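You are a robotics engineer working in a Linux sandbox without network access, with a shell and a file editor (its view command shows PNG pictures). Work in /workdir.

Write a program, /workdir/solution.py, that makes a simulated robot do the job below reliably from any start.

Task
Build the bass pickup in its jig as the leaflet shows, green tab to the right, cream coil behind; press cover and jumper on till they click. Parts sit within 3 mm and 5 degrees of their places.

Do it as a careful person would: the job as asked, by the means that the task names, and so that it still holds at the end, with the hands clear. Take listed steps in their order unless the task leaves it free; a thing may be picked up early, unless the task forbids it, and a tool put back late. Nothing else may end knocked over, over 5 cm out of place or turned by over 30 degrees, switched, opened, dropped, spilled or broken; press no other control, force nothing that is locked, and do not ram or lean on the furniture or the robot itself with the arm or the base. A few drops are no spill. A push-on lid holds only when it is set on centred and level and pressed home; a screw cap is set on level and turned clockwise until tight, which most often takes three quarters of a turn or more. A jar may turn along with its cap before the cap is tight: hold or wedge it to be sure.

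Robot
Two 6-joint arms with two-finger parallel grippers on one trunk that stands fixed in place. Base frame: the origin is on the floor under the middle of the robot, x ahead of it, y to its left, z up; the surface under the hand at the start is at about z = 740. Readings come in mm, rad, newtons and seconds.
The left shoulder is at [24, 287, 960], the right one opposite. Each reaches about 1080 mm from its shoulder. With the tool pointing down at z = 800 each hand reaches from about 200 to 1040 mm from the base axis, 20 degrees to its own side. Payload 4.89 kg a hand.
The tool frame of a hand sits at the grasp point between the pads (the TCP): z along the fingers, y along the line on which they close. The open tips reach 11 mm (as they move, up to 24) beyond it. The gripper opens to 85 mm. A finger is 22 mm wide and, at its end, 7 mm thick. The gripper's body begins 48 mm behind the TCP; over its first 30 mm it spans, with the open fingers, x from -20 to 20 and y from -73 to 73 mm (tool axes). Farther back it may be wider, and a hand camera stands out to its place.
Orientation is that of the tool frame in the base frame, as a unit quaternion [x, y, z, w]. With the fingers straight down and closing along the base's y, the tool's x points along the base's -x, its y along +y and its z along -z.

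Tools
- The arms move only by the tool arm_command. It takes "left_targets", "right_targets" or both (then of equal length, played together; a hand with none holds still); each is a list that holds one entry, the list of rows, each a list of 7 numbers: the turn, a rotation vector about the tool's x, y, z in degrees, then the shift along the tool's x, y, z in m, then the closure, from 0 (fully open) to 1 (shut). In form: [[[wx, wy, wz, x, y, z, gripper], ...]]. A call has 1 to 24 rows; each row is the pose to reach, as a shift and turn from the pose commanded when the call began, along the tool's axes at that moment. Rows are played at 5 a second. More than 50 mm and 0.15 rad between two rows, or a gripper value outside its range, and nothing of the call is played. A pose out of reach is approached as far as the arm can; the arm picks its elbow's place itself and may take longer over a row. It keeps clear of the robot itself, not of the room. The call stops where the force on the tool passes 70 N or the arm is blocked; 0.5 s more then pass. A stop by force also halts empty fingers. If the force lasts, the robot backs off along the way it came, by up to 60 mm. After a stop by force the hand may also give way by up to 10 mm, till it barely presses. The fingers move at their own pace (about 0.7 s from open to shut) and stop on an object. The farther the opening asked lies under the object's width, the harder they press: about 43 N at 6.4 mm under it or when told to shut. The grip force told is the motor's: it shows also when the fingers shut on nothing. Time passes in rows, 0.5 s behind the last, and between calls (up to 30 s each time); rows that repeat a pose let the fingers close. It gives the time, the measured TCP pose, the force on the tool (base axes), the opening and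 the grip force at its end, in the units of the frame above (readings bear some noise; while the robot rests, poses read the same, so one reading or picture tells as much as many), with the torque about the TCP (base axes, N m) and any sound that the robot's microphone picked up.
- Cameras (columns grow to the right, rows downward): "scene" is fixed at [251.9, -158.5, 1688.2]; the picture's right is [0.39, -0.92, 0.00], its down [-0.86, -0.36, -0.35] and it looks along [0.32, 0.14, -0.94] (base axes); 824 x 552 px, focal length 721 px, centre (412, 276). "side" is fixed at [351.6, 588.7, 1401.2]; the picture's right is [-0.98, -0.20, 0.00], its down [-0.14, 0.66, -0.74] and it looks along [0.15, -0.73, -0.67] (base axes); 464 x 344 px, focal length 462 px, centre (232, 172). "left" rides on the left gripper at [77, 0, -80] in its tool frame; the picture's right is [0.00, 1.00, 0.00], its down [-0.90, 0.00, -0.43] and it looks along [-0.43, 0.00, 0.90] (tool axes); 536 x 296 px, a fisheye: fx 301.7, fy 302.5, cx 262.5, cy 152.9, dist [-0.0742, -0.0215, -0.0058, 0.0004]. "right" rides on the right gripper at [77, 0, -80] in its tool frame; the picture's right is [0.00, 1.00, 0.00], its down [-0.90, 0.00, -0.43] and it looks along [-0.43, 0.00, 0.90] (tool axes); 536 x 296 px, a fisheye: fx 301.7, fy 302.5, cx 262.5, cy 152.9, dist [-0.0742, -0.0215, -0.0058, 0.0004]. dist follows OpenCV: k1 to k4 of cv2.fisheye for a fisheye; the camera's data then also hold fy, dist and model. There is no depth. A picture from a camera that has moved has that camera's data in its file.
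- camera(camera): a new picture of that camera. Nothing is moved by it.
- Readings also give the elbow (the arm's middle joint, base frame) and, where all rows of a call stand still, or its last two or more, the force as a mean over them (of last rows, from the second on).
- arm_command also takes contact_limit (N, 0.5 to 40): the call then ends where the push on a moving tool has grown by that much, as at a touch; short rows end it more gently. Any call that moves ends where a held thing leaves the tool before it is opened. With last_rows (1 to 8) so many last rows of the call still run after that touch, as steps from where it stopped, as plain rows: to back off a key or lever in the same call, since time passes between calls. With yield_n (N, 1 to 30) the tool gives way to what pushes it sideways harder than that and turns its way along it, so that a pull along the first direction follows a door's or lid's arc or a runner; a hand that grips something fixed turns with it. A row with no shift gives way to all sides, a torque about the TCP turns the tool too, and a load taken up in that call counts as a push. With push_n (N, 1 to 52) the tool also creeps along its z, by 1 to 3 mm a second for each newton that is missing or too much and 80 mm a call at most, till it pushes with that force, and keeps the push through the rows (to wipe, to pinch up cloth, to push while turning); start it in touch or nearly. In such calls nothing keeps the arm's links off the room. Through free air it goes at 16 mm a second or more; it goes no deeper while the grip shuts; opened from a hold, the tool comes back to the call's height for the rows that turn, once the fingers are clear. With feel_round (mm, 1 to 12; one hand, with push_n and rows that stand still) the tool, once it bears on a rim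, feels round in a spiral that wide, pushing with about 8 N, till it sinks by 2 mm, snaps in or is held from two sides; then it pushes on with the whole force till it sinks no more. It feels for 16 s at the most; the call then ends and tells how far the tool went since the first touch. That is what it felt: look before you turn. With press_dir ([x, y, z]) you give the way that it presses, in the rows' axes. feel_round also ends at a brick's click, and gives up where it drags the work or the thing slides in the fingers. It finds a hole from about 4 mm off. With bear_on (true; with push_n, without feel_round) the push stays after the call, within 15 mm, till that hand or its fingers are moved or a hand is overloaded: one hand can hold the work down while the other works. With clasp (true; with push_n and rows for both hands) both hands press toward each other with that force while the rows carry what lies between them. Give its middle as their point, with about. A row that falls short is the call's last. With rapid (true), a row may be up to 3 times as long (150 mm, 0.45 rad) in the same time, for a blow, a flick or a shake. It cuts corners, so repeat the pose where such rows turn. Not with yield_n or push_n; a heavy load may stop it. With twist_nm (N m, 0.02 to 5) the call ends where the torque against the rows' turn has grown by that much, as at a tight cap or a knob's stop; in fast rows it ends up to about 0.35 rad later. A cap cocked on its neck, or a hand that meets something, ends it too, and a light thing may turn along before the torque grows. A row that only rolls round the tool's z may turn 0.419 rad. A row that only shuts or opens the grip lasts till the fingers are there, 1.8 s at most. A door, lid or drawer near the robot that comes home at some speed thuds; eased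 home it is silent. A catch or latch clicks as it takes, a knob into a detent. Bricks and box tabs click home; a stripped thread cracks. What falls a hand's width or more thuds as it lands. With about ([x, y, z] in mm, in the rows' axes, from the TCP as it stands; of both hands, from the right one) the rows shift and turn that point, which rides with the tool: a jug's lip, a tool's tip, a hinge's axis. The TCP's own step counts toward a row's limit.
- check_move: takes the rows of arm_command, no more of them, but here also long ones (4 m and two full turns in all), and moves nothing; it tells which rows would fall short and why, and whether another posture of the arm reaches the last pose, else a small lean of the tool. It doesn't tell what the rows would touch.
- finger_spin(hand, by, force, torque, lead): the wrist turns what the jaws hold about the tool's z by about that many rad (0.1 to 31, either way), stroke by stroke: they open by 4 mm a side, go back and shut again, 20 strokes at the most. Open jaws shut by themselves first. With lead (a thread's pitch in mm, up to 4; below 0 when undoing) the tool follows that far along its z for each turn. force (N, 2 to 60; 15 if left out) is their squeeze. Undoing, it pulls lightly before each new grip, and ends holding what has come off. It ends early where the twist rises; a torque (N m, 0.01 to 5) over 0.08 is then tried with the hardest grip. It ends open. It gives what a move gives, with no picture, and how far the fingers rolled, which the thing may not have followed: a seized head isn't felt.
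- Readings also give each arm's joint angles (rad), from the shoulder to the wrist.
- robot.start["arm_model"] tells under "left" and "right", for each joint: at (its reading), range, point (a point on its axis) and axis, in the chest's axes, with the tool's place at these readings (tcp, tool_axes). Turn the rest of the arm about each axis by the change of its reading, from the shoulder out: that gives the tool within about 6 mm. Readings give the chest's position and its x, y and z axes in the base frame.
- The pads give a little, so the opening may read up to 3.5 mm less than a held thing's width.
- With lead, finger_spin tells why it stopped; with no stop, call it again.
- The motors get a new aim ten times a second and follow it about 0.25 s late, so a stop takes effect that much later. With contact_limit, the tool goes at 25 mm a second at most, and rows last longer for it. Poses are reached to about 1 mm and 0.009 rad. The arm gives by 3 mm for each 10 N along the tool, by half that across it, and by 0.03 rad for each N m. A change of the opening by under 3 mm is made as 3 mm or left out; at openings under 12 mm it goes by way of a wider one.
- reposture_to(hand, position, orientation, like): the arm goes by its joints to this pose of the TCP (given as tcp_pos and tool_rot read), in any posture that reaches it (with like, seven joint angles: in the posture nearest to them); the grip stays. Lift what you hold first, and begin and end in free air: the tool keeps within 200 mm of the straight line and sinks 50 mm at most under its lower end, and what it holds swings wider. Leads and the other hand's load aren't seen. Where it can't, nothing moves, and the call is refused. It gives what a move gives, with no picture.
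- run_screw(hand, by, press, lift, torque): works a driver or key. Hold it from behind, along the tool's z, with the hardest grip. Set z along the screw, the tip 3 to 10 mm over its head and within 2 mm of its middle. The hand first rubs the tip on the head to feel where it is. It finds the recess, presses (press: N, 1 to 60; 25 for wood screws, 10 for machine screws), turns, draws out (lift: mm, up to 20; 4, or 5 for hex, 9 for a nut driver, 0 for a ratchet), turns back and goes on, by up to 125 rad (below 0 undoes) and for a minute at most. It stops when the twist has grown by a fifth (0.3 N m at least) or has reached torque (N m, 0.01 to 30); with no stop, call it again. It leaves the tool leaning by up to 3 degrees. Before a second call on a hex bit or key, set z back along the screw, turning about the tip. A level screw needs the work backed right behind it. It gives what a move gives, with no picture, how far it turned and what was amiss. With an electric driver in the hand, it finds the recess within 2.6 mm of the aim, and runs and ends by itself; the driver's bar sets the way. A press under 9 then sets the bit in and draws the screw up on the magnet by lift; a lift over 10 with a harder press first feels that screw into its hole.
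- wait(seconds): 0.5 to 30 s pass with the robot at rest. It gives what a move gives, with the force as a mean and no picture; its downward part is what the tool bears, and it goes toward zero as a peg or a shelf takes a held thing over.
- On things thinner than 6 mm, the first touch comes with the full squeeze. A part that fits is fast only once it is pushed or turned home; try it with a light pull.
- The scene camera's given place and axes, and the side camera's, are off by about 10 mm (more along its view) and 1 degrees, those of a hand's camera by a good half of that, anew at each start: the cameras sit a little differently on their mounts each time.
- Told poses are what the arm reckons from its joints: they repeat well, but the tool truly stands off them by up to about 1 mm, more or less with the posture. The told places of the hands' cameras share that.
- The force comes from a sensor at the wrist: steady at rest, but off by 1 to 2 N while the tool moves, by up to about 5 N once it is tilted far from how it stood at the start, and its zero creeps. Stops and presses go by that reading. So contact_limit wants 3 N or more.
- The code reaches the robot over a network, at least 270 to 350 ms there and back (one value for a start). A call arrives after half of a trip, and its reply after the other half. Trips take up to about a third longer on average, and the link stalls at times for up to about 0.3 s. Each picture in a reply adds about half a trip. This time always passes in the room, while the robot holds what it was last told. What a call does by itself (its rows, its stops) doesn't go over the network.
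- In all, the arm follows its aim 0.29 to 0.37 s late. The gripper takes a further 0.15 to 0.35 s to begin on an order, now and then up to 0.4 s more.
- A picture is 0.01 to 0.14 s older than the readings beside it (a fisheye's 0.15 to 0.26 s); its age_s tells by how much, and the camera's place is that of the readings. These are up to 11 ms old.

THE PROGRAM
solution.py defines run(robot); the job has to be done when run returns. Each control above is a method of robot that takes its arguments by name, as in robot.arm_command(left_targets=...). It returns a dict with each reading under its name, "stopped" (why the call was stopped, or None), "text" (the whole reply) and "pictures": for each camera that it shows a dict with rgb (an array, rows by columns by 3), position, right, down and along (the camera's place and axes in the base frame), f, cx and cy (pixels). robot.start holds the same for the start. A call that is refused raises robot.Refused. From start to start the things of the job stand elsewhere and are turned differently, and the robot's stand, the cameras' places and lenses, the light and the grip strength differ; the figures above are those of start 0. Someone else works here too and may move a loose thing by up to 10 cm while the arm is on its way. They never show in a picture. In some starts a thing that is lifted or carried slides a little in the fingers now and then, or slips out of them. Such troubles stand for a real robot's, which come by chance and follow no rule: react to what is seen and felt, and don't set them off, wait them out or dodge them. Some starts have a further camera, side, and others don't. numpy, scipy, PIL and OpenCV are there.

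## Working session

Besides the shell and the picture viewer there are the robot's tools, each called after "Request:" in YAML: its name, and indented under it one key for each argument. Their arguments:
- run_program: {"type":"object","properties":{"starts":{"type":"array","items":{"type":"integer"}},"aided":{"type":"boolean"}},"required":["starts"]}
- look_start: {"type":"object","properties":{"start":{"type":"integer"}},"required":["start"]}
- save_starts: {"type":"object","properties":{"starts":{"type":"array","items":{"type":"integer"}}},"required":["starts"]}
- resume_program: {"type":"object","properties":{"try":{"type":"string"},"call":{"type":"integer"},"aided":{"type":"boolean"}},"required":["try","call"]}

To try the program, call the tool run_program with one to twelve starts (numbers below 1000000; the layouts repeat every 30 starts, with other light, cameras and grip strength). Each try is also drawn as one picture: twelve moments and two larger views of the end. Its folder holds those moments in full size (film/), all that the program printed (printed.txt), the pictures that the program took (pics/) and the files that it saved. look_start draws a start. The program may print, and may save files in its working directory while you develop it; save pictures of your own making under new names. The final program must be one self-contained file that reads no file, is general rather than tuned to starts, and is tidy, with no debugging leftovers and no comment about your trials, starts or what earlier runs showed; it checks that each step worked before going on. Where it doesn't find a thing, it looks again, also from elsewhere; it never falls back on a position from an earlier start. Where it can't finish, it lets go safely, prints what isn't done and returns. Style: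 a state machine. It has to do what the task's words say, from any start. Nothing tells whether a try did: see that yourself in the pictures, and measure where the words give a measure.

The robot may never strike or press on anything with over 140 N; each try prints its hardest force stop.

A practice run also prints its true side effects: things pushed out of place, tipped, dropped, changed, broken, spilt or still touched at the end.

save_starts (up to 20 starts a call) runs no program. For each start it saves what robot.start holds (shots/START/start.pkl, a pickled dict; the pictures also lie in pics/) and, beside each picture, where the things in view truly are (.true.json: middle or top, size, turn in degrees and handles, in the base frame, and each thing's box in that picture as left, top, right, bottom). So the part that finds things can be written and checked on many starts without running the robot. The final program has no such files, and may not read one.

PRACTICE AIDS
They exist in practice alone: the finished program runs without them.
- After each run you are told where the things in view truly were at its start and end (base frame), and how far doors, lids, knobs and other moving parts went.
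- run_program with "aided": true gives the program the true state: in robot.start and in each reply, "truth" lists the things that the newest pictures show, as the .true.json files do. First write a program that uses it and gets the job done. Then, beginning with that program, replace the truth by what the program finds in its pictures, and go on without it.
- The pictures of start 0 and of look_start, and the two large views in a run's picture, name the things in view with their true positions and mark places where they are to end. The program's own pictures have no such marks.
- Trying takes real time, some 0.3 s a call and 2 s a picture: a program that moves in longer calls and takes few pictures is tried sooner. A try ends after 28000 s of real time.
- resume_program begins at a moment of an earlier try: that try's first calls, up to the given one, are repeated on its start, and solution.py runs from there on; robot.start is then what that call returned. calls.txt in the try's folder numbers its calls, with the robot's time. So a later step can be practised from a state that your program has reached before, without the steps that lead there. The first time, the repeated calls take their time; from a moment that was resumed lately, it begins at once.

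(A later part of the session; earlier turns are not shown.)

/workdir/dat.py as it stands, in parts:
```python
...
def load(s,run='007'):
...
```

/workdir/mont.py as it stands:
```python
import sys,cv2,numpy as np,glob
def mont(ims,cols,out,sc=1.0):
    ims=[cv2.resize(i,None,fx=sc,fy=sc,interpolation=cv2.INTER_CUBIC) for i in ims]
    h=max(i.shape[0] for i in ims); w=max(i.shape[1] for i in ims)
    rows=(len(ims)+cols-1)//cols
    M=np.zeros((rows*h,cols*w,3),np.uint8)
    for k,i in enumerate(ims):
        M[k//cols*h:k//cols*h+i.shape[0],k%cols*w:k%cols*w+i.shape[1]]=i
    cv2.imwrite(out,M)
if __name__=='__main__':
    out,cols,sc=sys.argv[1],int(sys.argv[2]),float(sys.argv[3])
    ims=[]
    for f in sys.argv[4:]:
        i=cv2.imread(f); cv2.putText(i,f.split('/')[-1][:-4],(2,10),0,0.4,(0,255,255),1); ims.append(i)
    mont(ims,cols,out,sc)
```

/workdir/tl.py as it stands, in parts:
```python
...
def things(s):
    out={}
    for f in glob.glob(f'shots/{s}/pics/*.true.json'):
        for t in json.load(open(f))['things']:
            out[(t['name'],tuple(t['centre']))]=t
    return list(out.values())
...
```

```bash
cd /workdir && cat src/30_vision.py src/40_hand.py src/50_jig.py
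```

```text
# ---------------------------------------------------------------- pictures

# Middle and spread of each colour as log brightness, log red/green and log green/blue.
PALETTE = {
    WOOD: ((4.75, 0.27, 0.35), (0.45, 0.06, 0.07)),
    RED: ((4.30, 0.85, 0.08), (0.50, 0.22, 0.14)),
    GREEN: ((4.50, -0.42, 0.27), (0.40, 0.16, 0.12)),
    BRASS: ((5.10, 0.11, 0.42), (0.35, 0.05, 0.09)),
    BLACK: ((3.90, 0.05, 0.03), (0.50, 0.06, 0.07)),
    STEEL: ((5.10, 0.04, 0.03), (0.35, 0.05, 0.06)),
    CREAM: ((5.30, 0.07, 0.20), (0.18, 0.04, 0.05)),
    COPPER: ((3.90, 0.75, 0.55), (0.40, 0.22, 0.20)),
    SLATE: ((4.50, -0.06, -0.07), (0.40, 0.04, 0.05)),
}


def tones(rgb):
    logs = np.log(rgb + 12.0)
    return np.stack([logs.mean(-1), logs[..., 0] - logs[..., 1], logs[..., 1] - logs[..., 2]], -1)


class View:
    """One picture of a hand camera, with the camera's place."""

    def __init__(self, picture, mount=np.zeros(6)):
        u, _, vt = np.linalg.svd(np.array([picture[name] for name in ("right", "down", "along")]).T)
        self.told = frame(picture["position"], u @ vt)
        self.remount(mount)
        self.focal = np.array([picture["f"], picture["fy"]])
        self.centre = np.array([picture["cx"], picture["cy"]])
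        self.distortion = np.r_[picture["dist"][::-1], 1.0]
        self.rgb = cv2.GaussianBlur(picture["rgb"].astype(np.float32), (0, 0), 0.7)
        self.size = np.array(self.rgb.shape[1::-1])
        self.tones = tones(self.rgb)
        self.tones -= self._wood_tone() - np.float32(PALETTE[WOOD][0])
        self.colours = self._classify()

    def remount(self, mount):
        self.pose = self.told @ nudge(mount)
        self.origin = self.pose[:3, 3]
        return self

    def _wood_tone(self):
        """The bench's tone in this picture, which tells the exposure and the colour cast."""
        samples, middle = self.tones[::4, ::4].reshape(-1, 3), np.float32(PALETTE[WOOD][0])
        for reach in (0.17, 0.12, 0.08, 0.06):
            wooden = (np.linalg.norm(samples[:, 1:] - middle[1:], axis=1) < reach) & (samples[:, 0] > 4)
            if wooden.sum() > 200:
                middle = np.median(samples[wooden], axis=0)
        return middle

    def _classify(self):
        shares = np.zeros(self.rgb.shape[:2] + (HIDDEN + 1,), np.float32)
        for colour, (middle, spread) in PALETTE.items():
            miss = (((self.tones - np.float32(middle)) / np.float32(spread)) ** 2).sum(-1)
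            shares[..., colour] = (1 + miss / 8) ** -5.5 / np.prod(spread)
        return shares / shares.sum(-1, keepdims=True)

    def project(self, points):
        local = (points - self.origin) @ self.pose[:3, :3]
        aside = np.hypot(local[..., 0], local[..., 1]) + 1e-9
        off_axis = np.arctan2(aside, local[..., 2])
        scale = off_axis * np.polyval(self.distortion, np.minimum(off_axis, 1.2) ** 2) / aside
        return local[..., :2] * scale[..., None] * self.focal + self.centre

    def rays(self, pixels):
        flat = (np.asarray(pixels, float) - self.centre) / self.focal
        radius = off_axis = np.linalg.norm(flat, axis=-1, keepdims=True)
        for _ in range(10):
            off_axis = radius / np.polyval(self.distortion, np.minimum(off_axis, 1.2) ** 2)
        return np.concatenate([unit(flat) * np.sin(off_axis), np.cos(off_axis)], -1) @ self.pose[:3, :3].T

    def on_level(self, pixels, height):
        rays = self.rays(pixels)
        return self.origin + rays * (height - self.origin[2]) / np.minimum(rays[..., 2:], -0.05)

    def shows(self, pixels, margin=2):
        inside = ((pixels > margin) & (pixels < self.size - 1 - margin)).all(-1)
        return inside & (np.linalg.norm((pixels - self.centre) / self.focal, axis=-1) < 0.87)

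    def blobs(self, share, smallest):
        """Middle pixel and area of each patch in which the share is above a half."""
        count, _, stats, middles = cv2.connectedComponentsWithStats((share > 0.5).astype(np.uint8))
        return [(middles[k], stats[k, 4]) for k in range(1, count) if stats[k, 4] >= smallest]


def sample(image, pixels):
    pixels = pixels.astype(np.float32)
    return cv2.remap(image, pixels[..., 0], pixels[..., 1], cv2.INTER_CUBIC, borderMode=cv2.BORDER_REPLICATE)


class Edges:
    """The colour edges that a model should show in a view, and the picture's edges near each."""

    def __init__(self, view, model, pose, reach, others=()):
        self.view = view
        solids = moved(model, pose)
        self._predict(solids, solids + list(others))
        self.points = apply(inverse(pose), self.points)
        self.offsets, self.strengths = np.zeros((2, len(self.points), 3))
        if len(self.points):
            self._search(reach)

    def _predict(self, solids, scene):
        view = self.view
        points = np.vstack([solid.points for solid in solids if solid.colour != HIDDEN])
        tangents = np.vstack([solid.tangents for solid in solids if solid.colour != HIDDEN])
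        sight = points - view.origin
        ranges = np.linalg.norm(sight, axis=1)
        across = np.cross(unit(sight), tangents)
        keep = view.shows(view.project(points), 4) & (np.linalg.norm(across, axis=1) > 0.3)
        keep[keep] = cast(scene, view.origin, unit(sight[keep]))[0] > ranges[keep] - 0.6
        points, sight, across, tangents = points[keep], sight[keep], unit(across[keep]), tangents[keep]
        sides = [cast(scene, view.origin, unit(sight + k * across))[1] for k in (-0.1, 0.1, -0.8, 0.8)]
        keep = (sides[0] != sides[1]) & (np.array(sides) != HIDDEN).all(0)
        keep &= ((sides[0] == sides[2]) | (sides[2] != sides[1])) & ((sides[1] == sides[3]) | (sides[3] != sides[0]))
        self.points, self.before, self.after = points[keep], sides[0][keep], sides[1][keep]
        self.pixels = view.project(self.points)
        self.normals = unit(view.project(self.points + 0.1 * tangents[keep]) - self.pixels)[:, ::-1] * (1, -1)
        sense = ((view.project(self.points + 0.1 * across[keep]) - self.pixels) * self.normals).sum(1)
        self.normals *= np.sign(sense)[:, None]

    def _search(self, reach):
        view, rows = self.view, np.arange(len(self.points))[:, None]
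        steps = np.arange(-reach - 2, reach + 2.1, 0.5)
        lines = self.pixels[:, None] + self.normals[:, None] * steps[:, None]
        rgb = sample(view.rgb, lines)
        change = rgb[:, 5:-3] - rgb[:, 3:-5]
        slope = np.hypot(change.mean(-1), 2.5 * change.std(-1))
        level = (rgb[:, 8:] + rgb[:, :-8]).mean(-1) / 2 + 30
        nearest = np.clip(np.round(lines), 0, view.size - 1).astype(int)
        shares = [view.colours[nearest[..., 1], nearest[..., 0], side[:, None]] for side in (self.before, self.after)]
        lead = shares[0] - shares[1]
        darker = 3 * (rgb[:, :-8] - rgb[:, 8:]).mean(-1) / level
        darker *= ((self.after == HOLE) * 1.0 - (self.before == HOLE))[:, None]
        belief = np.clip(1.5 * np.maximum(lead[:, :-8] - lead[:, 8:], darker), 0, 1)
        score = belief * np.clip(slope / level / 0.08, 0, 1) * view.shows(lines[:, 4:-4])
        left, middle, right = slope[:, :-2], slope[:, 1:-1], slope[:, 2:]
        score = score[:, 1:-1] * ((middle > left) & (middle >= right))
        places = steps[5:-5] + 0.25 * (right - left) / np.maximum(2 * middle - left - right, 1e-6)
        best = np.argsort(-score, axis=1)[:, :3]
        self.strengths = score[rows, best]
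        self.offsets = np.where(self.strengths > 0, places[rows, best], 0)

    def displacement(self, pose):
        return ((self.view.project(apply(pose, self.points)) - self.pixels) * self.normals).sum(1)


def align(edges, displacements, spreads, start, reach):
    """The numbers, near zero within their spreads, that best lay the predicted edges on the seen ones.

    Also gives how well each edge point is matched, from 0 to 1.
    """
    offsets, strengths = (np.vstack([getattr(e, name) for e in edges]) for name in ("offsets", "strengths"))
    rows, numbers, prior = np.arange(len(offsets)), np.array(start, float), np.diag(np.asarray(spreads, float) ** -2)
    now = displacements(numbers)
    slopes = np.stack([(displacements(numbers + step) - now) / 0.01 for step in 0.01 * np.eye(len(numbers))], 1)
    for width in np.geomspace(max(reach / 2, 1), 0.8, 12):
        misses = offsets - (now + slopes @ (numbers - start))[:, None]
        weights = strengths / (1 + (misses / width) ** 2) ** 2
        best = weights.argmax(1)
        weighted = slopes.T * weights[rows, best] / width ** 2
        numbers += np.linalg.solve(weighted @ slopes + prior, weighted @ misses[rows, best] - prior @ numbers)
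    return numbers, (strengths * np.exp(-(misses / 1.5) ** 2)).max(1)


def fit(model, guess, views, spreads, reach=8, others=None):
    """The model's pose that best explains the views, and the share of its edges that is seen there.

    spreads tell how far it may be from the guess along and about its own axes (mm, degrees).
    """
    numbers, match = np.zeros(6), 0.0
    for span in (reach, min(reach, 5), 3):
        pose = guess @ nudge(numbers)
        edges = [Edges(view, model, pose, span, others(view) if others else ()) for view in views]
        if sum(len(e.points) for e in edges) < 8:
            return guess, 0.0
        numbers, matched = align(
            edges, lambda n: np.concatenate([e.displacement(guess @ nudge(n)) for e in edges]), spreads, numbers, span)
        match = matched.mean()
    return guess @ nudge(numbers), match


# ---------------------------------------------------------------- the hands

BENCH_GUESS = 740.0
FULL_OPENING = 85.0
FINGERS_DOWN = np.diag([-1.0, 1.0, -1.0])
CAMERA_PLACE, CAMERA_SIGHT = np.array([77.0, 0.0, -80.0]), unit(np.array([-0.43, 0.0, 0.9]))


def tip_length(opening):
    """How far the finger tips reach beyond the TCP."""
    return np.interp(opening, (0, 12, 21, 34.5, 51, 68.4, 85), (23.8, 24.2, 24.0, 23.2, 20.8, 16.8, 11.0))


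def between(a, b, share):
    step = difference(a, b) * share
    return a @ nudge(step)


class Hand:
    """One arm with its gripper and camera. Poses are kept in the base frame."""

    def __init__(self, robot, side):
        self.robot, self.side = robot, side
        self.mount = np.zeros(6)
        self.closure = 0.0
        self._read(robot.start)
        self.aim = self.pose
        self.told_camera = inverse(self.pose) @ View(robot.start["pictures"][side]).told

    def _read(self, reply):
        def reading(name):
            return np.array(reply[f"{self.side}_{name}"], float)
        self.reply = reply
        self.pose = frame(reading("tcp_pos"), Rotation.from_quat(reading("tool_rot")).as_matrix())
        self.joints, self.force = reading("joint angles"), reading("ft_force")
        self.opening = float(reading("gripper_width"))

    def _play(self, poses, **options):
        """Plays one row for each pose; tells whether the call ran to its end."""
        rows = []
        for pose in poses:
            step = difference(self.aim, pose)
            rows.append([float(value) for value in (*step[3:], *step[:3] / 1000, self.closure)])
        start = self.aim
        self._read(self.robot.arm_command(**{self.side + "_targets": [rows]}, **options))
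        self.aim = poses[-1]
        if self.reply["stopped"]:
            way = self.aim[:3, 3] - start[:3, 3]
            share = (self.pose[:3, 3] - start[:3, 3]) @ way / max(way @ way, 1e-6)
            self.aim = between(start, self.aim, share) if way @ way > 1 else self.aim
        if distance(self.aim, self.pose) > 3 or angle(self.aim, self.pose) > 2:
            self.aim = self.pose
        return not self.reply["stopped"]

    def go(self, *goals, pace=40.0, hold=0, **options):
        """Moves in straight lines through the goals; tells whether nothing stopped it."""
        poses, last = [], self.aim
        for goal in goals:
            count = int(np.ceil(max(distance(last, goal) / pace, angle(last, goal) / 8, 1e-6)))
            poses += [between(last, goal, (k + 1) / count) for k in range(count)]
            last = goal
        poses += [last] * hold
        return all(self._play(poses[k:k + 24], **options) for k in range(0, len(poses), 24))

    def set_opening(self, opening):
        self.closure = float(np.clip(1 - opening / FULL_OPENING, 0, 1))
        self.go(hold=4)

    def look(self):
        view = View(self.robot.camera(camera=self.side)["pictures"][self.side], self.mount)
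        view.tool, view.opening = self.aim, self.opening
        return view


def viewpoint(target, span, yaw=0.0, pitch=0.0):
    """The tool pose from which the camera looks at the target over that span.

    At yaw 0 the camera is on the robot's side of the fingers; at pitch 25 it looks straight down.
    """
    axes = rot("z", yaw) @ rot("y", pitch) @ FINGERS_DOWN
    return frame(target - axes @ (CAMERA_PLACE + span * CAMERA_SIGHT), axes)


def fingers(opening):
    """The fingers in the tool frame."""
    tip, inner = tip_length(opening), opening / 2
    return [box((-half, half), (s * (inner + near), s * (inner + far)), (tip - top, tip - foot), HIDDEN)
            for s in (-1, 1)
            for half, near, far, foot, top in ((11, 0, 7.3, 0, 38), (8, 7, 16, 10, 42), (19, 0, 31, 42, 70))]


# ---------------------------------------------------------------- finding the jig

STOP_MIDDLES = np.array([(48.0 * sx, 25.0 * sy, 3.0) for sx, sy in CORNERS])


def spot_jig(view, height):
    """The jig's rough pose and the pixels of its four red corner stops, if the view shows them."""
    pixels = np.array([pixel for pixel, _ in view.blobs(view.colours[..., RED], 25)]).reshape(-1, 2)
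    spots = view.on_level(pixels, height + 3)[:, :2] @ (1, 1j)
    pattern = STOP_MIDDLES[:, :2] @ (1, 1j)
    best, least = None, 4.0
    for a, b in itertools.permutations(spots, 2):
        middle, twist = (a + b) / 2, (a - b) / (pattern[0] - pattern[2])
        gaps = np.abs(middle + twist * pattern[:, None] - spots)
        if 0.8 < abs(twist) < 1.25 and -twist.imag > abs(twist.real) and gaps.min(1).max() < least:
            least = gaps.min(1).max()
            best = frame((middle.real, middle.imag, height), rot("z", np.angle(twist, deg=True))), pixels[gaps.argmin(1)]
    return best


def calibrate(views, height, height_spread):
    """The camera's offset on its mount, the jig's pose and the match, from views of the empty jig."""
    spotted = [(view, found) for view in views if (found := spot_jig(view, height))]
    if len(spotted) < 5:
        return None
    guess = spotted[0][1][0]
    spreads = np.array([50, 50, height_spread, 0.03, 0.03, 10, 20, 20, 30, 2, 2, 2])

    def misses(numbers):
        stops = apply(guess @ nudge(numbers), STOP_MIDDLES)
        return np.r_[np.ravel([view.remount(numbers[6:]).project(stops) - pixels for view, (_, pixels) in spotted]),
                     numbers / spreads]

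    numbers = least_squares(misses, np.zeros(12), loss="soft_l1").x
    for reach in (5, 3, 3):
        edges = [Edges(view.remount(numbers[6:]), JIG, guess @ nudge(numbers), reach) for view in views]

        def displacements(trial):
            for e in edges:
                e.view.remount(trial[6:])
            return np.concatenate([e.displacement(guess @ nudge(trial)) for e in edges])

        numbers, matched = align(edges, displacements, spreads, numbers, reach)
    return numbers[6:], guess @ nudge(numbers), matched.mean()
```

```bash
cd /workdir && cat phys.py lib.py dat.py tl.py
```

```text
import pickle
np.set_printoptions(suppress=True,precision=2,linewidth=170)
def P(T): return np.r_[T[:3,3],heading(T),tilt(T)]
def grip_pose(width,tip_height,flip=0,offset=0,lean=0):
    axes=rot('z',180*flip)@rot('y',lean)@FINGERS_DOWN
    return frame(np.array([offset,0,tip_height+11*abs(np.sin(np.radians(lean)))])-axes[:,2]*tip_length(width),axes)
def run(robot):
    H={s:Hand(robot,s) for s in ('left','right')}
    things={}
    def note(r):
        for t in r.get('truth',[]) or []: things[(t['name'],tuple(t['centre']))]=t
    note(robot.start)
    out=[]
    def shot(h,tag,**kw):
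        r=robot.camera(camera=h.side); p=r['pictures'][h.side]
        if tag in('find','jig'): note(r)
        out.append(dict(tag=tag,side=h.side,pic=p,aim=h.aim.copy(),pose=h.pose.copy(),opening=h.opening,mount=h.mount,**kw))
        v=View(p,h.mount); v.tool=v.told@inverse(h.told_camera); v.opening=h.opening
        return v
    own=lambda v: moved(fingers(v.opening),v.tool)
    park={'left':frame([380,500,1020],FINGERS_DOWN),'right':frame([380,-500,1020],FINGERS_DOWN)}
    for s in H: H[s].go(park[s])
    def stow(h): h.go(shift(0,0,80)@h.aim,frame([*h.aim[:2,3],960],FINGERS_DOWN),park[h.side])
    for s,h in H.items():
        sg=1 if s=='left' else -1
        h.go(viewpoint(np.array([620,30,752.]),330)); v=shot(h,'find')
        J=spot_jig(v,754)[0]; c=J[:3,3]
        V=[]
        for yaw,off,d in [(90*sg,20,190),(90*sg,-10,270),(0,-30,200),(0,30,190),(-90*sg,20,190),(-90*sg,-10,270)]:
            h.go(viewpoint(c+rot('z',yaw)@[off,0,0],d,yaw),hold=1); V.append(shot(h,'jig'))
        h.mount,J,m=calibrate(V,754,1)
        h.closure=0.8; T=frame(J[:3,3]+[0,0,29],rot('z',-90*sg)@FINGERS_DOWN); h.go(T,hold=2); h.go(shift(0,0,-12)@T,pace=1,contact_limit=4); tz=h.pose[2,3]-tip_length(h.opening)
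        h.mount,h.jig,m=calibrate(V,tz,0.02); print(s,h.mount,P(h.jig),m)
        h.closure=0; stow(h)
    def truth(name): return [t for t in things.values() if t['name']==name]
    def guess(t): return frame([*t['centre'][:2],t['foot_top_z'][0]],rot('z',t['yaw']))
    built=[]
    def assembly(h): return [s for m,p in built for s in moved(m,h.jig@p)]+moved(JIG,h.jig)
    cur=[None]
    def do(name,model,G,width,tip,seat,release_h,hover_h,open_extra=5,support=None,free=(3,3,.5,.05,.05,3),sym=True):
        h=H['left' if G[1,3]>H['left'].jig[1,3]+30 else 'right']
        if cur[0] not in (None,h): stow(cur[0])
        cur[0]=h
        if sym and abs((heading(G)+90+180)%360-180)>90: G=G@turn('z',180)
        g=grip_pose(width,tip,flip=0 if h.side=='left' else 1)
        h.closure=1-(width+14)/85
        T=G@g
        h.go(shift(0,0,880-h.aim[2,3])@h.aim, shift(0,0,880-T[2,3])@T, shift(0,0,70)@T@shift(-55),hold=1); v1=shot(h,name+' over')
        h.go(shift(0,0,35)@T,hold=1); v2=shot(h,name+' hover')
        G,q=fit(model,G,[v1,v2],free,10,own); print(name,'found',P(G),q)
        T=G@g; h.go(shift(0,0,12)@T); ok=h.go(T,pace=4,contact_limit=6)
        h.set_opening(0); print('  grip',ok,h.opening,h.force,h.reply[h.side+'_grip_force'],difference(T,h.pose))
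        h.go(shift(0,0,45)@T,hold=1); v=shot(h,name+' lifted')
        hold=inverse(g); sp=(3,.5,3,2,4,.7) if name!='pole' else (2,.5,.1,.05,.05,.01)
        p,q=fit(model,v.tool@hold,[v],sp,6,own); print('  inhand',difference(v.tool@hold,p),q); 
        T=h.jig@seat@inverse(hold)
        h.go(shift(0,0,850-h.aim[2,3])@h.aim,shift(0,0,850-T[2,3])@T,shift(0,0,hover_h)@T,hold=2); v=shot(h,name+' above')
        p,q=fit(model,v.tool@hold,[v],sp,6,own); print('  inhand',difference(v.tool@hold,p),q); hold=inverse(v.tool)@p
        sm,spose=(JIG,np.eye(4)) if support is None else built[support]
        rest=[s for k,(m,pp) in enumerate(built) if k!=support for s in moved(m,h.jig@pp)]
        S,q=fit(sm,h.jig@spose,[v],(1,1,.1,.02,.02,.5),4,lambda v:own(v)+moved(model,p,HIDDEN)+rest); print('  support',difference(h.jig@spose,S),q)
        target=S@inverse(spose)@seat if support is None else S@seat_rel(name,seat,support)
        T=target@inverse(hold)@inverse(v.tool)@h.aim if 0 else target@inverse(hold)@(inverse(v.tool)@h.aim)
        h.go(shift(0,0,hover_h-3)@T); ok=h.go(shift(0,0,release_h)@T,pace=2,contact_limit=5)
        print('  down',ok,'left',h.aim[2,3]-T[2,3],h.force); shot(h,name+' down')
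        h.set_opening(width+open_extra); h.go(shift(0,0,55)@T,hold=1); v=shot(h,name+' after')
        p,q=fit(model,target,[v],(2,2,2,1,2,2) if name!='pole' else (.5,.5,3,.05,.05,.01),6,lambda v:own(v)+assembly(h)); print('  placed',difference(target,p),q,h.reply['text'].split('chest')[0].count('click'))
        p=frame([*p[:2,3],target[2,3]],rot('z',heading(p))) if q>0.4 else target
        built.append((model,inverse(h.jig)@p))
        return h,T
    def seat_rel(name,seat,support):
        return shift(seat[0,3],0,PLATE_TOP-COIL_SEAT) if name=='pole' else seat
    try:
        do('plate',PLATE,guess(truth('brass base plate')[0])@shift(-10),49,0.3,np.eye(4),-1,15,10,sym=False)
        do('magnet',MAGNET,guess(truth('bar magnet')[0]),12,0.8,shift(0,0,3),-0.5,28,support=0)
        do('black',coil(BLACK),guess(truth('black wound coil')[0]),21,5,shift(0,-11,8),-0.5,24,support=0)
        do('cream',coil(CREAM),guess(truth('cream wound coil')[0]),21,8,shift(0,11,8),4.7,24,support=0)
        seats=[(x,k) for k in (2,3) for x in POLE_XS]
        for t,(x,k) in zip([t for t in truth('steel pole piece') if t['tilt']==0],seats):
            G=guess(t); G[:3,:3]=rot('z',-90)
            do('pole',POLE,G,9,14,shift(x,-11 if k==2 else 11,3),3.7,24,support=k,free=(3,3,.5,.02,.02,.01))
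        h,T=do('cover',COVER,guess(truth('black pickup cover')[0]),50,6,shift(0,0,3),0,28,support=0)
        h.set_opening(0); T=h.jig@shift(0,0,23)@grip_pose(0,0,flip=0 if h.side=='left' else 1)
        h.go(shift(0,0,8)@T); h.go(shift(0,0,-3)@T,pace=1,contact_limit=4); print('touch',h.pose[2,3]-T[2,3])
        for f in (10,20,30,40,50):
            h.go(hold=8,push_n=f); print(f,h.pose[2,3]-T[2,3],h.force,h.reply['stopped'],[l for l in h.reply['text'].split('\n') if not l.startswith(('left_','right_','chest','clock'))])
        h.go(shift(0,0,8)@T); h.go(shift(0,0,-3)@T,pace=1,contact_limit=4); print('touch',h.pose[2,3]-T[2,3])
        h.go(shift(0,0,60)@T); h.set_opening(85); shot(h,'end'); stow(h)
    finally:
        pickle.dump(dict(out=out,built=[p for m,p in built],jig={s:H[s].jig for s in H}),open('data.pkl','wb'))
import glob,pickle,sys,time,json
for _f in sorted(glob.glob('/workdir/src/*.py')): exec(compile(open(_f).read(),_f,'exec'))
np.set_printoptions(suppress=True,precision=2,linewidth=170)
from mont import mont
COL={ANY:(0,0,0),WOOD:(120,90,60),RED:(255,0,0),GREEN:(0,255,0),BRASS:(255,220,0),BLACK:(20,20,20),STEEL:(0,255,255),CREAM:(255,200,220),COPPER:(255,110,0),SLATE:(60,60,255),WHITE:(255,255,255),HOLE:(0,0,0),HIDDEN:(0,0,0)}
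def classim(v): return (v.colours@np.array([COL[k] for k in range(HIDDEN+1)],np.float32)).astype(np.uint8)
def draw(v,model,pose,sc=4,others=(),pad=12,crop=True,im=None):
    e=Edges(v,model,pose,3,others)
    base=(255*(np.clip(v.rgb,0,255)/255)**0.75).astype(np.uint8)
    if im is None: im=cv2.resize(base,None,fx=sc,fy=sc,interpolation=cv2.INTER_CUBIC)
    m=(e.strengths*np.exp(-(e.offsets/1.5)**2)).max(1) if len(e.points) else []
    for p,w in zip(e.pixels,m):
        q=((p+0.5)*sc-0.5).round().astype(int); im[q[1]:q[1]+2,q[0]:q[0]+2]=(0,255,0) if w>0.4 else (255,0,255)
    if crop:
        px=v.project(np.vstack([s.points for s in moved(model,pose)]))
        a=np.clip(px.min(0)-pad,0,v.size-20).astype(int)*sc; b=np.clip(px.max(0)+pad,20,v.size).astype(int)*sc
        im=im[a[1]:b[1],a[0]:b[0]]
    return im
def save(ims,cols,out,sc=1): mont([i[...,::-1] if i.ndim==3 else np.dstack([i]*3) for i in ims],cols,out,sc)
def P(T): return np.r_[T[:3,3],heading(T),tilt(T)]
from lib import *
import os
def load(s,run='007'):
    f=f'runs/{run}_start{s}/'
    D=pickle.load(open(f+'data.pkl','rb'))
    if not os.path.exists(f+'cal2.pkl'):
        c={}
        for side in ('left','right'):
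            V=[View(o['pic']) for o in D['out'] if o['side']==side and o['tag']=='jig']
            V=[V[k] for k in (0,2,3,5,6)]
            c[side]=calibrate(V,D['cal'][side][2],0.02)
        pickle.dump(c,open(f+'cal2.pkl','wb'))
    D['cal2']=pickle.load(open(f+'cal2.pkl','rb'))
    return D
def view(D,o):
    v=View(o['pic'],D['cal2'][o['side']][0]); v.tool=o['aim']; v.opening=o['opening']; return v
def pairs(D,name):
    C=[o for o in D['out'] if o['tag']==name]
    for a,b in zip(C[::2],C[1::2]):
        c=apply(a['aim'],CAMERA_PLACE+190*CAMERA_SIGHT)
        t=min([t for t in D['things'] if t['name']==name],key=lambda t:np.linalg.norm(t['centre']-c))
        yield t,[view(D,a),view(D,b)]
import json,glob,pickle
def things(s):
    out={}
    for f in glob.glob(f'shots/{s}/pics/*.true.json'):
        for t in json.load(open(f))['things']:
            out[(t['name'],tuple(t['centre']))]=t
    return list(out.values())
if __name__=='__main__':
  for s in range(30):
    T=things(s)
    print('---',s)
    for n in ['brass base plate','bar magnet','cream wound coil','black wound coil','black pickup cover','red jumper']:
        for t in T:
            if t['name']==n: print('  ',n[:12],[int(x) for x in t['centre']],t['yaw'],t['tilt'],t['foot_top_z'],end='|')
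    print()
    print('   poles',[(int(t['centre'][0]),int(t['centre'][1]),int(t['centre'][2]),t['tilt']) if t['tilt'] or t['centre'][2]!=751 else (int(t['centre'][0]),int(t['centre'][1])) for t in T if 'pole' in t['name']])
```

View /workdir/start0/pics/000_scene.png

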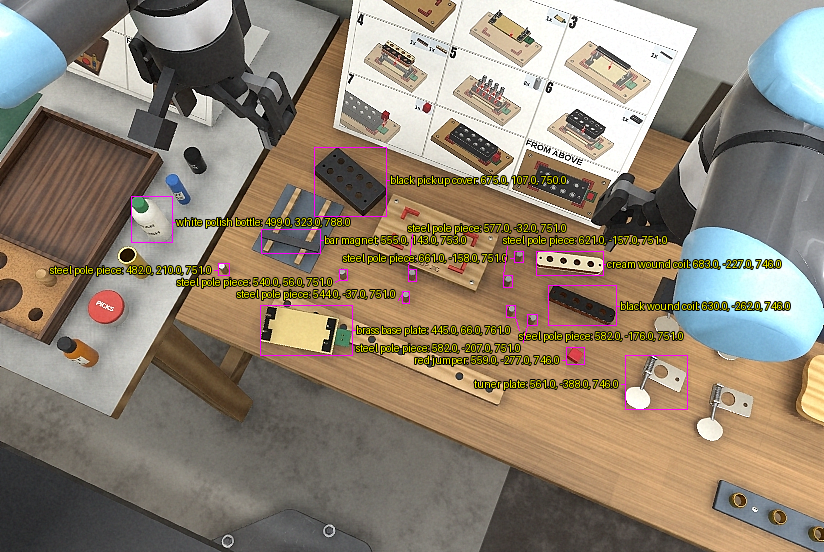

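```bash
cd /workdir && python tl.py | cut -c1-420 | head -100; python -c "
from tl import *
for t in things(0): print(t)
" | cut -c1-330
```

```text
--- 0
   brass base p [445, 66, 761] -78.0 14 [740.0, 782.0]|   bar magnet [555, 143, 753] -83.0 0 [751.0, 756.0]|   cream wound  [683, -227, 746] -74.0 0 [740.0, 752.0]|   black wound  [630, -262, 746] -91.0 0 [740.0, 752.0]|   black pickup [675, 107, 750] -110.0 0 [740.0, 760.0]|   red jumper [559, -277, 746] -102.0 90 [740.0, 752.0]|
   poles [(482, 210), (577, -32), (582, -176), (661, -158), (582, -207), (540, 56), (621, -157), (544, -37)]
--- 1
   brass base p [431, 208, 758] 96.0 12 [740.0, 777.0]|   bar magnet [562, 196, 753] -84.0 0 [751.0, 756.0]|   cream wound  [696, -120, 746] -104.0 0 [740.0, 752.0]|   black wound  [569, -163, 746] -89.0 0 [740.0, 752.0]|   black pickup [773, 282, 750] 173.0 0 [740.0, 760.0]|   red jumper [642, -144, 746] -89.0 90 [740.0, 752.0]|
   poles [(592, 111), (553, 18), (545, -91), (534, 50), (520, -9), (525, 122), (658, -274), (423, 75)]
--- 2
   brass base p [542, 291, 761] -94.0 9 [739.0, 783.0]|   bar magnet [491, 246, 753] -90.0 0 [751.0, 756.0]|   cream wound  [634, -119, 746] -77.0 0 [740.0, 752.0]|   black wound  [531, -93, 746] -109.0 0 [740.0, 752.0]|   black pickup [642, 213, 750] -97.0 0 [740.0, 760.0]|   red jumper [655, -45, 746] -83.0 90 [740.0, 752.0]|
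   poles [(376, 45), (373, 172), (670, 22), (661, 54), (558, -169), (459, -19), (578, -75), (550, 152)]
--- 3
   brass base p [608, 141, 763] -90.0 0 [751.0, 776.0]|   bar magnet [550, 150, 753] -98.0 0 [751.0, 756.0]|   cream wound  [687, -246, 746] -93.0 0 [740.0, 752.0]|   black wound  [614, -213, 746] -80.0 0 [740.0, 752.0]|   black pickup [805, 177, 750] -73.0 0 [740.0, 760.0]|   red jumper [551, -3, 746] 140.0 90 [740.0, 752.0]|
   poles [(490, -305), (670, -177), (533, -36), (551, -264), (562, -68), (518, 218), (423, -201), (490, 169)]
--- 4
   brass base p [507, 31, 759] -83.0 13 [739.0, 778.0]|   bar magnet [553, 249, 753] -100.0 0 [751.0, 756.0]|   cream wound  [681, -97, 746] 103.0 0 [740.0, 752.0]|   black wound  [574, -146, 746] -91.0 0 [740.0, 752.0]|   black pickup [703, 240, 750] -91.0 0 [740.0, 760.0]|   red jumper [510, -76, 746] -33.0 90 [740.0, 752.0]|
   poles [(539, 174), (528, -158), (702, 312), (410, -75), (618, -34), (571, 171), (724, 84), (597, -73)]
--- 5
   brass base p [734, 221, 752] -75.0 0 [740.0, 765.0]|   bar magnet [628, 245, 753] -99.0 0 [751.0, 756.0]|   cream wound  [738, -142, 746] -82.0 0 [740.0, 752.0]|   black wound  [611, -158, 746] -102.0 0 [740.0, 752.0]|   black pickup [503, 305, 750] 93.0 0 [740.0, 760.0]|   red jumper [484, 170, 746] -135.0 90 [740.0, 752.0]|
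   poles [(600, -65), (614, 155), (759, 26), (492, 204), (758, -25), (662, -99), (569, 74), (568, 140)]
--- 6
   brass base p [560, 191, 763] -85.0 0 [751.0, 776.0]|   bar magnet [499, 196, 753] -86.0 0 [751.0, 756.0]|   cream wound  [659, -102, 746] 72.0 0 [740.0, 752.0]|   black wound  [566, -183, 746] 140.0 0 [740.0, 752.0]|   black pickup [650, 208, 750] -90.0 0 [740.0, 760.0]|   red jumper [391, -108, 746] 160.0 90 [740.0, 752.0]|
   poles [(597, -124), (669, 55), (501, 68), (544, -258), (447, 123), (470, -146), (416, 235), (376, 111)]
--- 7
   brass base p [557, 138, 763] -90.0 0 [751.0, 776.0]|   bar magnet [506, 145, 753] -87.0 0 [751.0, 756.0]|   cream wound  [634, -264, 746] 71.0 0 [740.0, 752.0]|   black wound  [500, -213, 746] -58.0 0 [740.0, 752.0]|   black pickup [652, 144, 750] -89.0 0 [740.0, 760.0]|   red jumper [483, 73, 746] 170.0 90 [740.0, 752.0]|
   poles [(743, 217), (400, -265), (490, -26), (458, 37), (624, 67), (508, -124), (376, -157), (499, -298)]
--- 8
   brass base p [478, 143, 759] -179.0 6 [740.0, 777.0]|   bar magnet [504, 249, 753] -85.0 0 [751.0, 756.0]|   cream wound  [635, -81, 746] 120.0 0 [740.0, 752.0]|   black wound  [535, -124, 746] -79.0 0 [740.0, 752.0]|   black pickup [643, 246, 750] -93.0 0 [740.0, 760.0]|   red jumper [545, -53, 746] 92.0 90 [740.0, 752.0]|
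   poles [(659, 114), (482, -52), (481, 62), (431, 296), (446, 202), (515, 95), (515, -34), (450, -136)]
--- 9
   brass base p [557, 138, 763] -90.0 0 [751.0, 776.0]|   bar magnet [488, 150, 753] -94.0 0 [751.0, 756.0]|   cream wound  [652, -273, 746] 116.0 0 [740.0, 752.0]|   black wound  [557, -196, 746] -88.0 0 [740.0, 752.0]|   black pickup [645, 127, 750] -97.0 0 [740.0, 760.0]|   red jumper [518, -195, 746] 176.0 90 [740.0, 752.0]|
   poles [(483, -97), (380, -12), (692, 205), (508, -54), (409, 187), (380, -87), (487, 59), (621, -162)]
--- 10
   brass base p [670, 283, 758] -93.0 5 [740.0, 776.0]|   bar magnet [619, 195, 753] -91.0 0 [751.0, 756.0]|   cream wound  [765, -113, 746] -85.0 0 [740.0, 752.0]|   black wound  [677, -172, 746] -91.0 0 [740.0, 752.0]|   black pickup [753, 166, 750] 92.0 0 [740.0, 760.0]|   red jumper [768, 86, 746] -5.0 90 [740.0, 752.0]|
   poles [(568, -91), (632, -132), (634, -7), (769, -8), (586, 24), (465, 59), (590, -11), (678, -245)]
--- 11
   brass base p [547, -122, 752] 121.0 0 [740.0, 765.0]|   bar magnet [566, 143, 753] -90.0 0 [751.0, 756.0]|   cream wound  [680, -271, 746] -74.0 0 [740.0, 752.0]|   black wound  [594, -262, 746] -106.0 0 [740.0, 752.0]|   black pickup [724, 236, 750] 1.0 0 [740.0, 760.0]|   red jumper [537, 18, 746] 162.0 90 [740.0, 752.0]|
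   poles [(419, -62), (629, 85, 745, 90), (716, 97), (707, -153), (437, -315), (684, 85), (643, -184), (515, -312)]
--- 12
   brass base p [557, 188, 763] -90.0 0 [751.0, 776.0]|   bar magnet [491, 196, 753] -90.0 0 [751.0, 756.0]|   cream wound  [640, -179, 746] -90.0 0 [740.0, 752.0]|   black wound  [553, -167, 746] -82.0 0 [740.0, 752.0]|   black pickup [486, -72, 750] -95.0 0 [740.0, 760.0]|   red jumper [490, -232, 746] -151.0 90 [740.0, 752.0]|
   poles [(422, -263), (398, 208), (470, -164), (508, 13), (601, -201), (607, -93), (466, 51), (678, -239)]
--- 13
   brass base p [503, -11, 761] 2.0 8 [740.0, 782.0]|   bar magnet [541, 246, 753] -90.0 0 [751.0, 756.0]|   cream wound  [711, -66, 746] 78.0 0 [740.0, 752.0]|   black wound  [551, -115, 746] -93.0 0 [740.0, 752.0]|   black pickup [686, 212, 750] -94.0 0 [740.0, 760.0]|   red jumper [776, -179, 746] -93.0 90 [740.0, 752.0]|
   poles [(417, 85), (535, 124), (423, -167), (577, 164), (538, 56), (589, -191), (608, -50), (544, 166)]
--- 14
   brass base p [557, 188, 763] -90.0 0 [751.0, 776.0]|   bar magnet [489, 196, 753] -92.0 0 [751.0, 756.0]|   cream wound  [625, -160, 746] -98.0 0 [740.0, 752.0]|   black wound  [515, -176, 746] -124.0 0 [740.0, 752.0]|   black pickup [647, 177, 750] 76.0 0 [740.0, 760.0]|   red jumper [579, -155, 746] 64.0 90 [740.0, 752.0]|
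   poles [(501, -82), (486, 53), (373, -37), (473, -97), (398, 269), (706, -225), (371, 183), (509, -41)]
--- 15
   brass base p [557, 188, 763] -90.0 0 [751.0, 776.0]|   bar magnet [481, 196, 753] -88.0 0 [751.0, 756.0]|   cream wound  [646, -158, 746] -76.0 0 [740.0, 752.0]|   black wound  [541, -194, 746] 58.0 0 [740.0, 752.0]|   black pickup [634, 186, 750] -102.0 0 [740.0, 760.0]|   red jumper [481, -168, 746] 39.0 90 [740.0, 752.0]|
   poles [(478, 97), (464, -60), (449, 56), (602, 279), (640, -48), (382, 60), (475, -268), (490, -110)]
--- 16
   brass base p [557, 188, 763] -90.0 0 [751.0, 776.0]|   bar magnet [491, 196, 753] -90.0 0 [751.0, 756.0]|   cream wound  [641, -132, 746] 114.0 0 [740.0, 752.0]|   black wound  [576, -184, 746] -99.0 0 [740.0, 752.0]|   black pickup [644, 181, 750] 88.0 0 [740.0, 760.0]|   red jumper [626, -245, 746] 21.0 90 [740.0, 752.0]|
   poles [(378, 26), (505, -136), (649, 84), (540, -81), (450, -205), (392, 201), (494, 124), (509, -262)]
--- 17
   brass base p [620, 175, 759] 146.0 10 [740.0, 778.0]|   bar magnet [492, 200, 753] -88.0 0 [751.0, 756.0]|   cream wound  [643, -174, 746] -101.0 0 [740.0, 752.0]|   black wound  [498, -190, 746] -147.0 0 [740.0, 752.0]|   black pickup [717, 283, 750] 176.0 0 [740.0, 760.0]|   red jumper [510, -259, 746] 50.0 90 [740.0, 752.0]|
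   poles [(467, -106), (468, 83), (370, 38), (510, -5), (385, 209), (483, -55), (475, 55), (662, -39)]
--- 18
   brass base p [591, 311, 763] 92.0 0 [751.0, 776.0]|   bar magnet [537, 300, 753] -91.0 0 [751.0, 756.0]|   cream wound  [687, -90, 746] -86.0 0 [740.0, 752.0]|   black wound  [601, -92, 746] -112.0 0 [740.0, 752.0]|   black pickup [690, 306, 750] -91.0 0 [740.0, 760.0]|   red jumper [558, 150, 746] -155.0 90 [740.0, 752.0]|
   poles [(549, 2), (451, 26), (426, 348), (619, -24), (562, 44), (514, 110), (425, 201), (514, 185)]
--- 19
   brass base p [403, -16, 763] 131.0 0 [751.0, 776.0]|   bar magnet [532, 249, 753] -88.0 0 [751.0, 756.0]|   cream wound  [655, -83, 746] -105.0 0 [740.0, 752.0]|   black wound  [593, -89, 746] -92.0 0 [740.0, 752.0]|   black pickup [636, 211, 750] -90.0 0 [740.0, 760.0]|   red jumper [497, -53, 746] -66.0 90 [740.0, 752.0]|
   poles [(516, 132, 745, 90), (450, -170), (523, -111), (374, 267), (533, 105), (528, 51), (518, 177), (421, -203)]
--- 20
   brass base p [491, 8, 752] 66.0 0 [740.0, 765.0]|   bar magnet [531, 244, 753] -86.0 0 [751.0, 756.0]|   cream wound  [534, -145, 746] -95.0 0 [740.0, 752.0]|   black wound  [593, -122, 746] -73.0 0 [740.0, 752.0]|   black pickup [649, 265, 750] -99.0 0 [740.0, 760.0]|   red jumper [654, 35, 746] 100.0 90 [740.0, 752.0]|
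   poles [(427, 289), (492, 112), (550, 166), (523, 168), (377, -54), (454, 278), (670, -34), (732, -176)]
--- 21
   brass base p [557, 188, 763] -90.0 0 [751.0, 776.0]|   bar magnet [491, 196, 753] -90.0 0 [751.0, 756.0]|   cream wound  [633, -177, 746] -98.0 0 [740.0, 752.0]|   black wound  [547, -195, 746] -85.0 0 [740.0, 752.0]|   black pickup [422, 247, 750] 1.0 0 [740.0, 760.0]|   red jumper [384, -241, 746] -158.0 90 [740.0, 752.0]|
   poles [(508, 76), (373, -199), (420, -263), (590, -110), (468, -12), (359, -32), (638, 122), (595, -198)]
--- 22
   brass base p [607, 138, 763] -90.0 0 [751.0, 776.0]|   bar magnet [543, 146, 753] -80.0 0 [751.0, 756.0]|   cream wound  [687, -252, 746] -75.0 0 [740.0, 752.0]|   black wound  [608, -232, 746] -106.0 0 [740.0, 752.0]|   black pickup [694, 173, 750] -90.0 0 [740.0, 760.0]|   red jumper [574, -306, 746] 109.0 90 [740.0, 752.0]|
   poles [(513, 56), (527, -25), (559, -32), (536, 1), (622, -149), (545, -228), (541, -92), (419, -76)]
--- 23
   brass base p [593, 171, 763] 87.0 0 [751.0, 776.0]|   bar magnet [541, 146, 753] -90.0 0 [751.0, 756.0]|   cream wound  [695, -229, 746] -95.0 0 [740.0, 752.0]|   black wound  [595, -216, 746] -114.0 0 [740.0, 752.0]|   black pickup [689, 172, 750] 98.0 0 [740.0, 760.0]|   red jumper [684, 87, 746] 177.0 90 [740.0, 752.0]|
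   poles [(473, 212), (543, -97), (715, -75), (512, -174), (537, 70), (498, 61), (521, -304), (558, -8)]
--- 24
   brass base p [610, 190, 763] -93.0 0 [751.0, 776.0]|   bar magnet [549, 197, 753] -102.0 0 [751.0, 756.0]|   cream wound  [669, -173, 746] -89.0 0 [740.0, 752.0]|   black wound  [548, -181, 746] -90.0 0 [740.0, 752.0]|   black pickup [698, 231, 750] 88.0 0 [740.0, 760.0]|   red jumper [548, 41, 746] -23.0 90 [740.0, 752.0]|
   poles [(545, 112), (528, -70), (565, 10, 745, 90), (643, 274), (505, 183, 745, 90), (460, 257), (602, -131), (718, -70)]
--- 25
   brass base p [494, 148, 760] -87.0 8 [740.0, 781.0]|   bar magnet [589, 142, 753] -88.0 0 [751.0, 756.0]|   cream wound  [704, -226, 746] -106.0 0 [740.0, 752.0]|   black wound  [589, -200, 746] 110.0 0 [740.0, 752.0]|   black pickup [698, 158, 750] -99.0 0 [740.0, 760.0]|   red jumper [709, -65, 746] -96.0 90 [740.0, 752.0]|
   poles [(708, 54), (592, 66), (627, 161, 755, 0), (722, -109), (468, -274), (726, 81), (630, -129), (505, -142)]
--- 26
   brass base p [498, -83, 752] 127.0 0 [740.0, 765.0]|   bar magnet [485, 192, 753] -90.0 0 [751.0, 756.0]|   cream wound  [627, -144, 746] 104.0 0 [740.0, 752.0]|   black wound  [545, -215, 746] -89.0 0 [740.0, 752.0]|   black pickup [637, 225, 750] 101.0 0 [740.0, 760.0]|   red jumper [449, 0, 746] -94.0 90 [740.0, 752.0]|
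   poles [(373, 109), (468, 105), (580, 135), (386, -117, 745, 90), (490, 46), (505, 118), (626, 134), (501, -195)]
--- 27
   brass base p [552, 194, 763] -89.0 0 [751.0, 776.0]|   bar magnet [491, 196, 753] -90.0 0 [751.0, 756.0]|   cream wound  [664, -189, 746] -81.0 0 [740.0, 752.0]|   black wound  [596, -152, 746] -88.0 0 [740.0, 752.0]|   black pickup [640, 201, 750] -94.0 0 [740.0, 760.0]|   red jumper [440, -214, 746] -63.0 90 [740.0, 752.0]|
   poles [(570, -96, 745, 90), (659, -112), (475, -45), (506, -155), (352, -103), (518, -94), (379, -74), (554, -120)]
--- 28
   brass base p [528, -71, 752] 92.0 0 [740.0, 765.0]|   bar magnet [536, 144, 753] -88.0 0 [751.0, 756.0]|   cream wound  [709, -264, 746] -92.0 0 [740.0, 752.0]|   black wound  [610, -224, 746] -87.0 0 [740.0, 752.0]|   black pickup [695, 141, 750] -83.0 0 [740.0, 760.0]|   red jumper [711, 34, 746] 66.0 90 [740.0, 752.0]|
   poles [(425, -78), (556, 26), (584, -15), (648, -214), (482, -231), (638, 191, 755, 0), (424, 162), (555, -288)]
--- 29
   brass base p [555, 348, 760] 91.0 8 [740.0, 780.0]|   bar magnet [486, 295, 753] -97.0 0 [751.0, 756.0]|   cream wound  [623, -110, 746] -98.0 0 [740.0, 752.0]|   black wound  [472, -65, 746] -121.0 0 [740.0, 752.0]|   black pickup [644, 272, 750] -91.0 0 [740.0, 760.0]|   red jumper [553, -3, 746] 129.0 90 [740.0, 752.0]|
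   poles [(569, 222), (553, -78), (486, 89), (447, 76), (391, 182), (504, -164), (664, 106), (443, 196)]
{'name': 'brass base plate', 'centre': [445.0, 66.0, 761.0], 'size': [120.0, 50.0, 25.0], 'yaw': -78.0, 'tilt': 14, 'foot_top_z': [740.0, 782.0], 'box': [155, -9, 246, 44]}
{'name': 'bar magnet', 'centre': [555.0, 143.0, 753.0], 'size': [84.0, 12.0, 5.0], 'yaw': -83.0, 'tilt': 0, 'foot_top_z': [751.0, 756.0], 'box': [224, 82, 285, 99]}
{'name': 'cream wound coil', 'centre': [683.0, -227.0, 746.0], 'size': [92.0, 21.0, 12.0], 'yaw': -74.0, 'tilt': 0, 'foot_top_z': [740.0, 752.0], 'box': [50, 155, 84, 178]}
{'name': 'black wound coil', 'centre': [630.0, -262.0, 746.0], 'size': [92.0, 21.0, 12.0], 'yaw': -91.0, 'tilt': 0, 'foot_top_z': [740.0, 752.0], 'box': [33, 134, 66, 149]}
{'name': 'steel pole piece', 'centre': [482.0, 210.0, 751.0], 'size': [9.0, 9.0, 22.0], 'yaw': -105.0, 'tilt': 0, 'foot_top_z': [740.0, 762.0], 'box': [300, 36, 308, 44]}
{'name': 'steel pole piece', 'centre': [577.0, -32.0, 751.0], 'size': [9.0, 9.0, 22.0], 'yaw': -65.0, 'tilt': 0, 'foot_top_z': [740.0, 762.0], 'box': [135, 103, 146, 113]}
{'name': 'steel pole piece', 'centre': [582.0, -176.0, 751.0], 'size': [9.0, 9.0, 22.0], 'yaw': -26.0, 'tilt': 0, 'foot_top_z': [740.0, 762.0], 'box': [67, 111, 77, 121]}
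{'name': 'steel pole piece', 'centre': [661.0, -158.0, 751.0], 'size': [9.0, 9.0, 22.0], 'yaw': -37.0, 'tilt': 0, 'foot_top_z': [740.0, 762.0], 'box': [83, 153, 92, 163]}
{'name': 'steel pole piece', 'centre': [582.0, -207.0, 751.0], 'size': [9.0, 9.0, 22.0], 'yaw': 164.0, 'tilt': 0, 'foot_top_z': [740.0, 762.0], 'box': [55, 112, 65, 122]}
{'name': 'steel pole piece', 'centre': [540.0, 56.0, 751.0], 'size': [9.0, 9.0, 22.0], 'yaw': -15.0, 'tilt': 0, 'foot_top_z': [740.0, 762.0], 'box': [188, 77, 198, 87]}
{'name': 'steel pole piece', 'centre': [621.0, -157.0, 751.0], 'size': [9.0, 9.0, 22.0], 'yaw': 82.0, 'tilt': 0, 'foot_top_z': [740.0, 762.0], 'box': [79, 132, 88, 142]}
{'name': 'steel pole piece', 'centre': [544.0, -37.0, 751.0], 'size': [9.0, 9.0, 22.0], 'yaw': 163.0, 'tilt': 0, 'foot_top_z': [740.0, 762.0], 'box': [130, 83, 141, 93]}
{'name': 'black pickup cover', 'centre': [675.0, 107.0, 750.0], 'size': [100.0, 50.0, 20.0], 'yaw': -110.0, 'tilt': 0, 'foot_top_z': [740.0, 760.0], 'box': [197, 140, 268, 192]}
{'name': 'red jumper', 'centre': [559.0, -277.0, 746.0], 'size': [12.0, 15.0, 16.0], 'yaw': -102.0, 'tilt': 90, 'foot_top_z': [740.0, 752.0], 'box': [33, 102, 42, 113]}
{'name': 'tuner plate', 'centre': [561.0, -388.0, 746.0], 'size': [65.0, 78.0, 12.0], 'yaw': -94.0, 'tilt': 0, 'foot_top_z': [740.0, 753.0], 'box': [6, 94, 22, 133]}
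{'name': 'white polish bottle', 'centre': [499.0, 323.0, 788.0], 'size': [33.0, 33.0, 96.0], 'yaw': -90.0, 'tilt': 0, 'foot_top_z': [740.0, 836.0], 'box': [365, 44, 411, 79]}
```

```bash
cd /workdir && python -c "
import pickle,numpy as np
S=pickle.load(open('shots/0/start.pkl','rb'))
print(S.keys())
import pprint
pprint.pprint(S['arm_model'],width=200,compact=True)
"; ls runs; ls runs/008_start16 runs/008_start16/film; grep -h -i "check_move" runs/*/calls.txt | head; grep -l check runs/*/printed.txt
```

```text
dict_keys(['stopped', 'text', 'clock', 'left_tcp_pos', 'left_tool_rot', 'left_ft_force', 'left_moment', 'left_gripper_width', 'left_grip_force', 'left_joint angles', 'left_elbow', 'right_tcp_pos', 'right_tool_rot', 'right_ft_force', 'right_moment', 'right_gripper_width', 'right_grip_force', 'right_joint angles', 'right_elbow', 'chest position', 'chest axes', 'pictures', 'arm_model'])
{'left': {'at': [0.26477, 0.10961, 0.0, 1.61705, 1.72526, 1.5708, 0.26529],
          'axis': [[0.0, 0.0, -1.0], [0.2616, 0.9652, 0.0], [0.0, 0.0, 0.0], [0.2616, 0.9652, 0.0], [-0.2616, -0.9652, 0.0], [0.9652, -0.2616, -0.0016], [0.0015, -0.0005, 1.0]],
          'point': [[60.0, 420.0, 0.0], [23.9, 286.8, 0.0], [23.9, 286.8, 0.0], [103.0, 401.1, 422.5], [476.8, 299.8, 361.6], [443.6, 177.2, 361.6], [539.9, 151.1, 261.4]],
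          'range': [[-2.96706, 2.96706], [-1.65806, 1.95477], [0.0, 0.0], [0.03491, 2.86234], [-1.15192, 4.76475], [-2.96706, 2.96706], [-3.05433, 3.05433]],
          'slides': [False, False, False, False, False, False, False],
          'tcp': [539.7, 151.1, 119.4],
          'tool_axes': [[-1.0, -0.0005, 0.0015], [-0.0005, 1.0, 0.0005], [-0.0015, 0.0005, -1.0]]},
 'right': {'at': [0.01484, 0.0761, 0.0, 1.68529, 1.76104, 1.57062, 0.01449],
           'axis': [[0.0, 0.0, 1.0], [-0.0149, 0.9999, 0.0], [0.0, 0.0, 0.0], [-0.0149, 0.9999, 0.0], [0.0149, -0.9999, 0.0], [-0.9999, -0.0149, 0.0005], [-0.0005, 0.0001, -1.0]],
           'point': [[60.0, -420.0, 0.0], [58.0, -282.0, 0.0], [58.0, -282.0, 0.0], [92.2, -412.5, 423.8], [477.1, -406.8, 349.4], [475.2, -279.8, 349.4], [575.1, -278.3, 249.4]],
           'range': [[-2.96706, 2.96706], [-1.65806, 1.95477], [0.0, 0.0], [0.03491, 2.86234], [-1.15192, 4.76475], [-2.96706, 2.96706], [-3.05433, 3.05433]],
           'slides': [False, False, False, False, False, False, False],
           'tcp': [575.1, -278.3, 107.4],
           'tool_axes': [[-1.0, -0.0004, 0.0005], [-0.0004, 1.0, 0.0001], [-0.0005, 0.0001, -1.0]]}}
003_start24
004_start12
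005_start12
006_start12
007_start0
007_start1
007_start11
007_start2
007_start24
007_start8
008_start16
runs/008_start16:
calls.txt
data.pkl
film
film.png
pics
printed.txt
solution.py

runs/008_start16/film:
00_0s.png
01_27s.png
02_52s.png
03_75s.png
04_101s.png
05_128s.png
06_162s.png
07_203s.png
08_253s.png
09_320s.png
10_398s.png
11_479s.png
```

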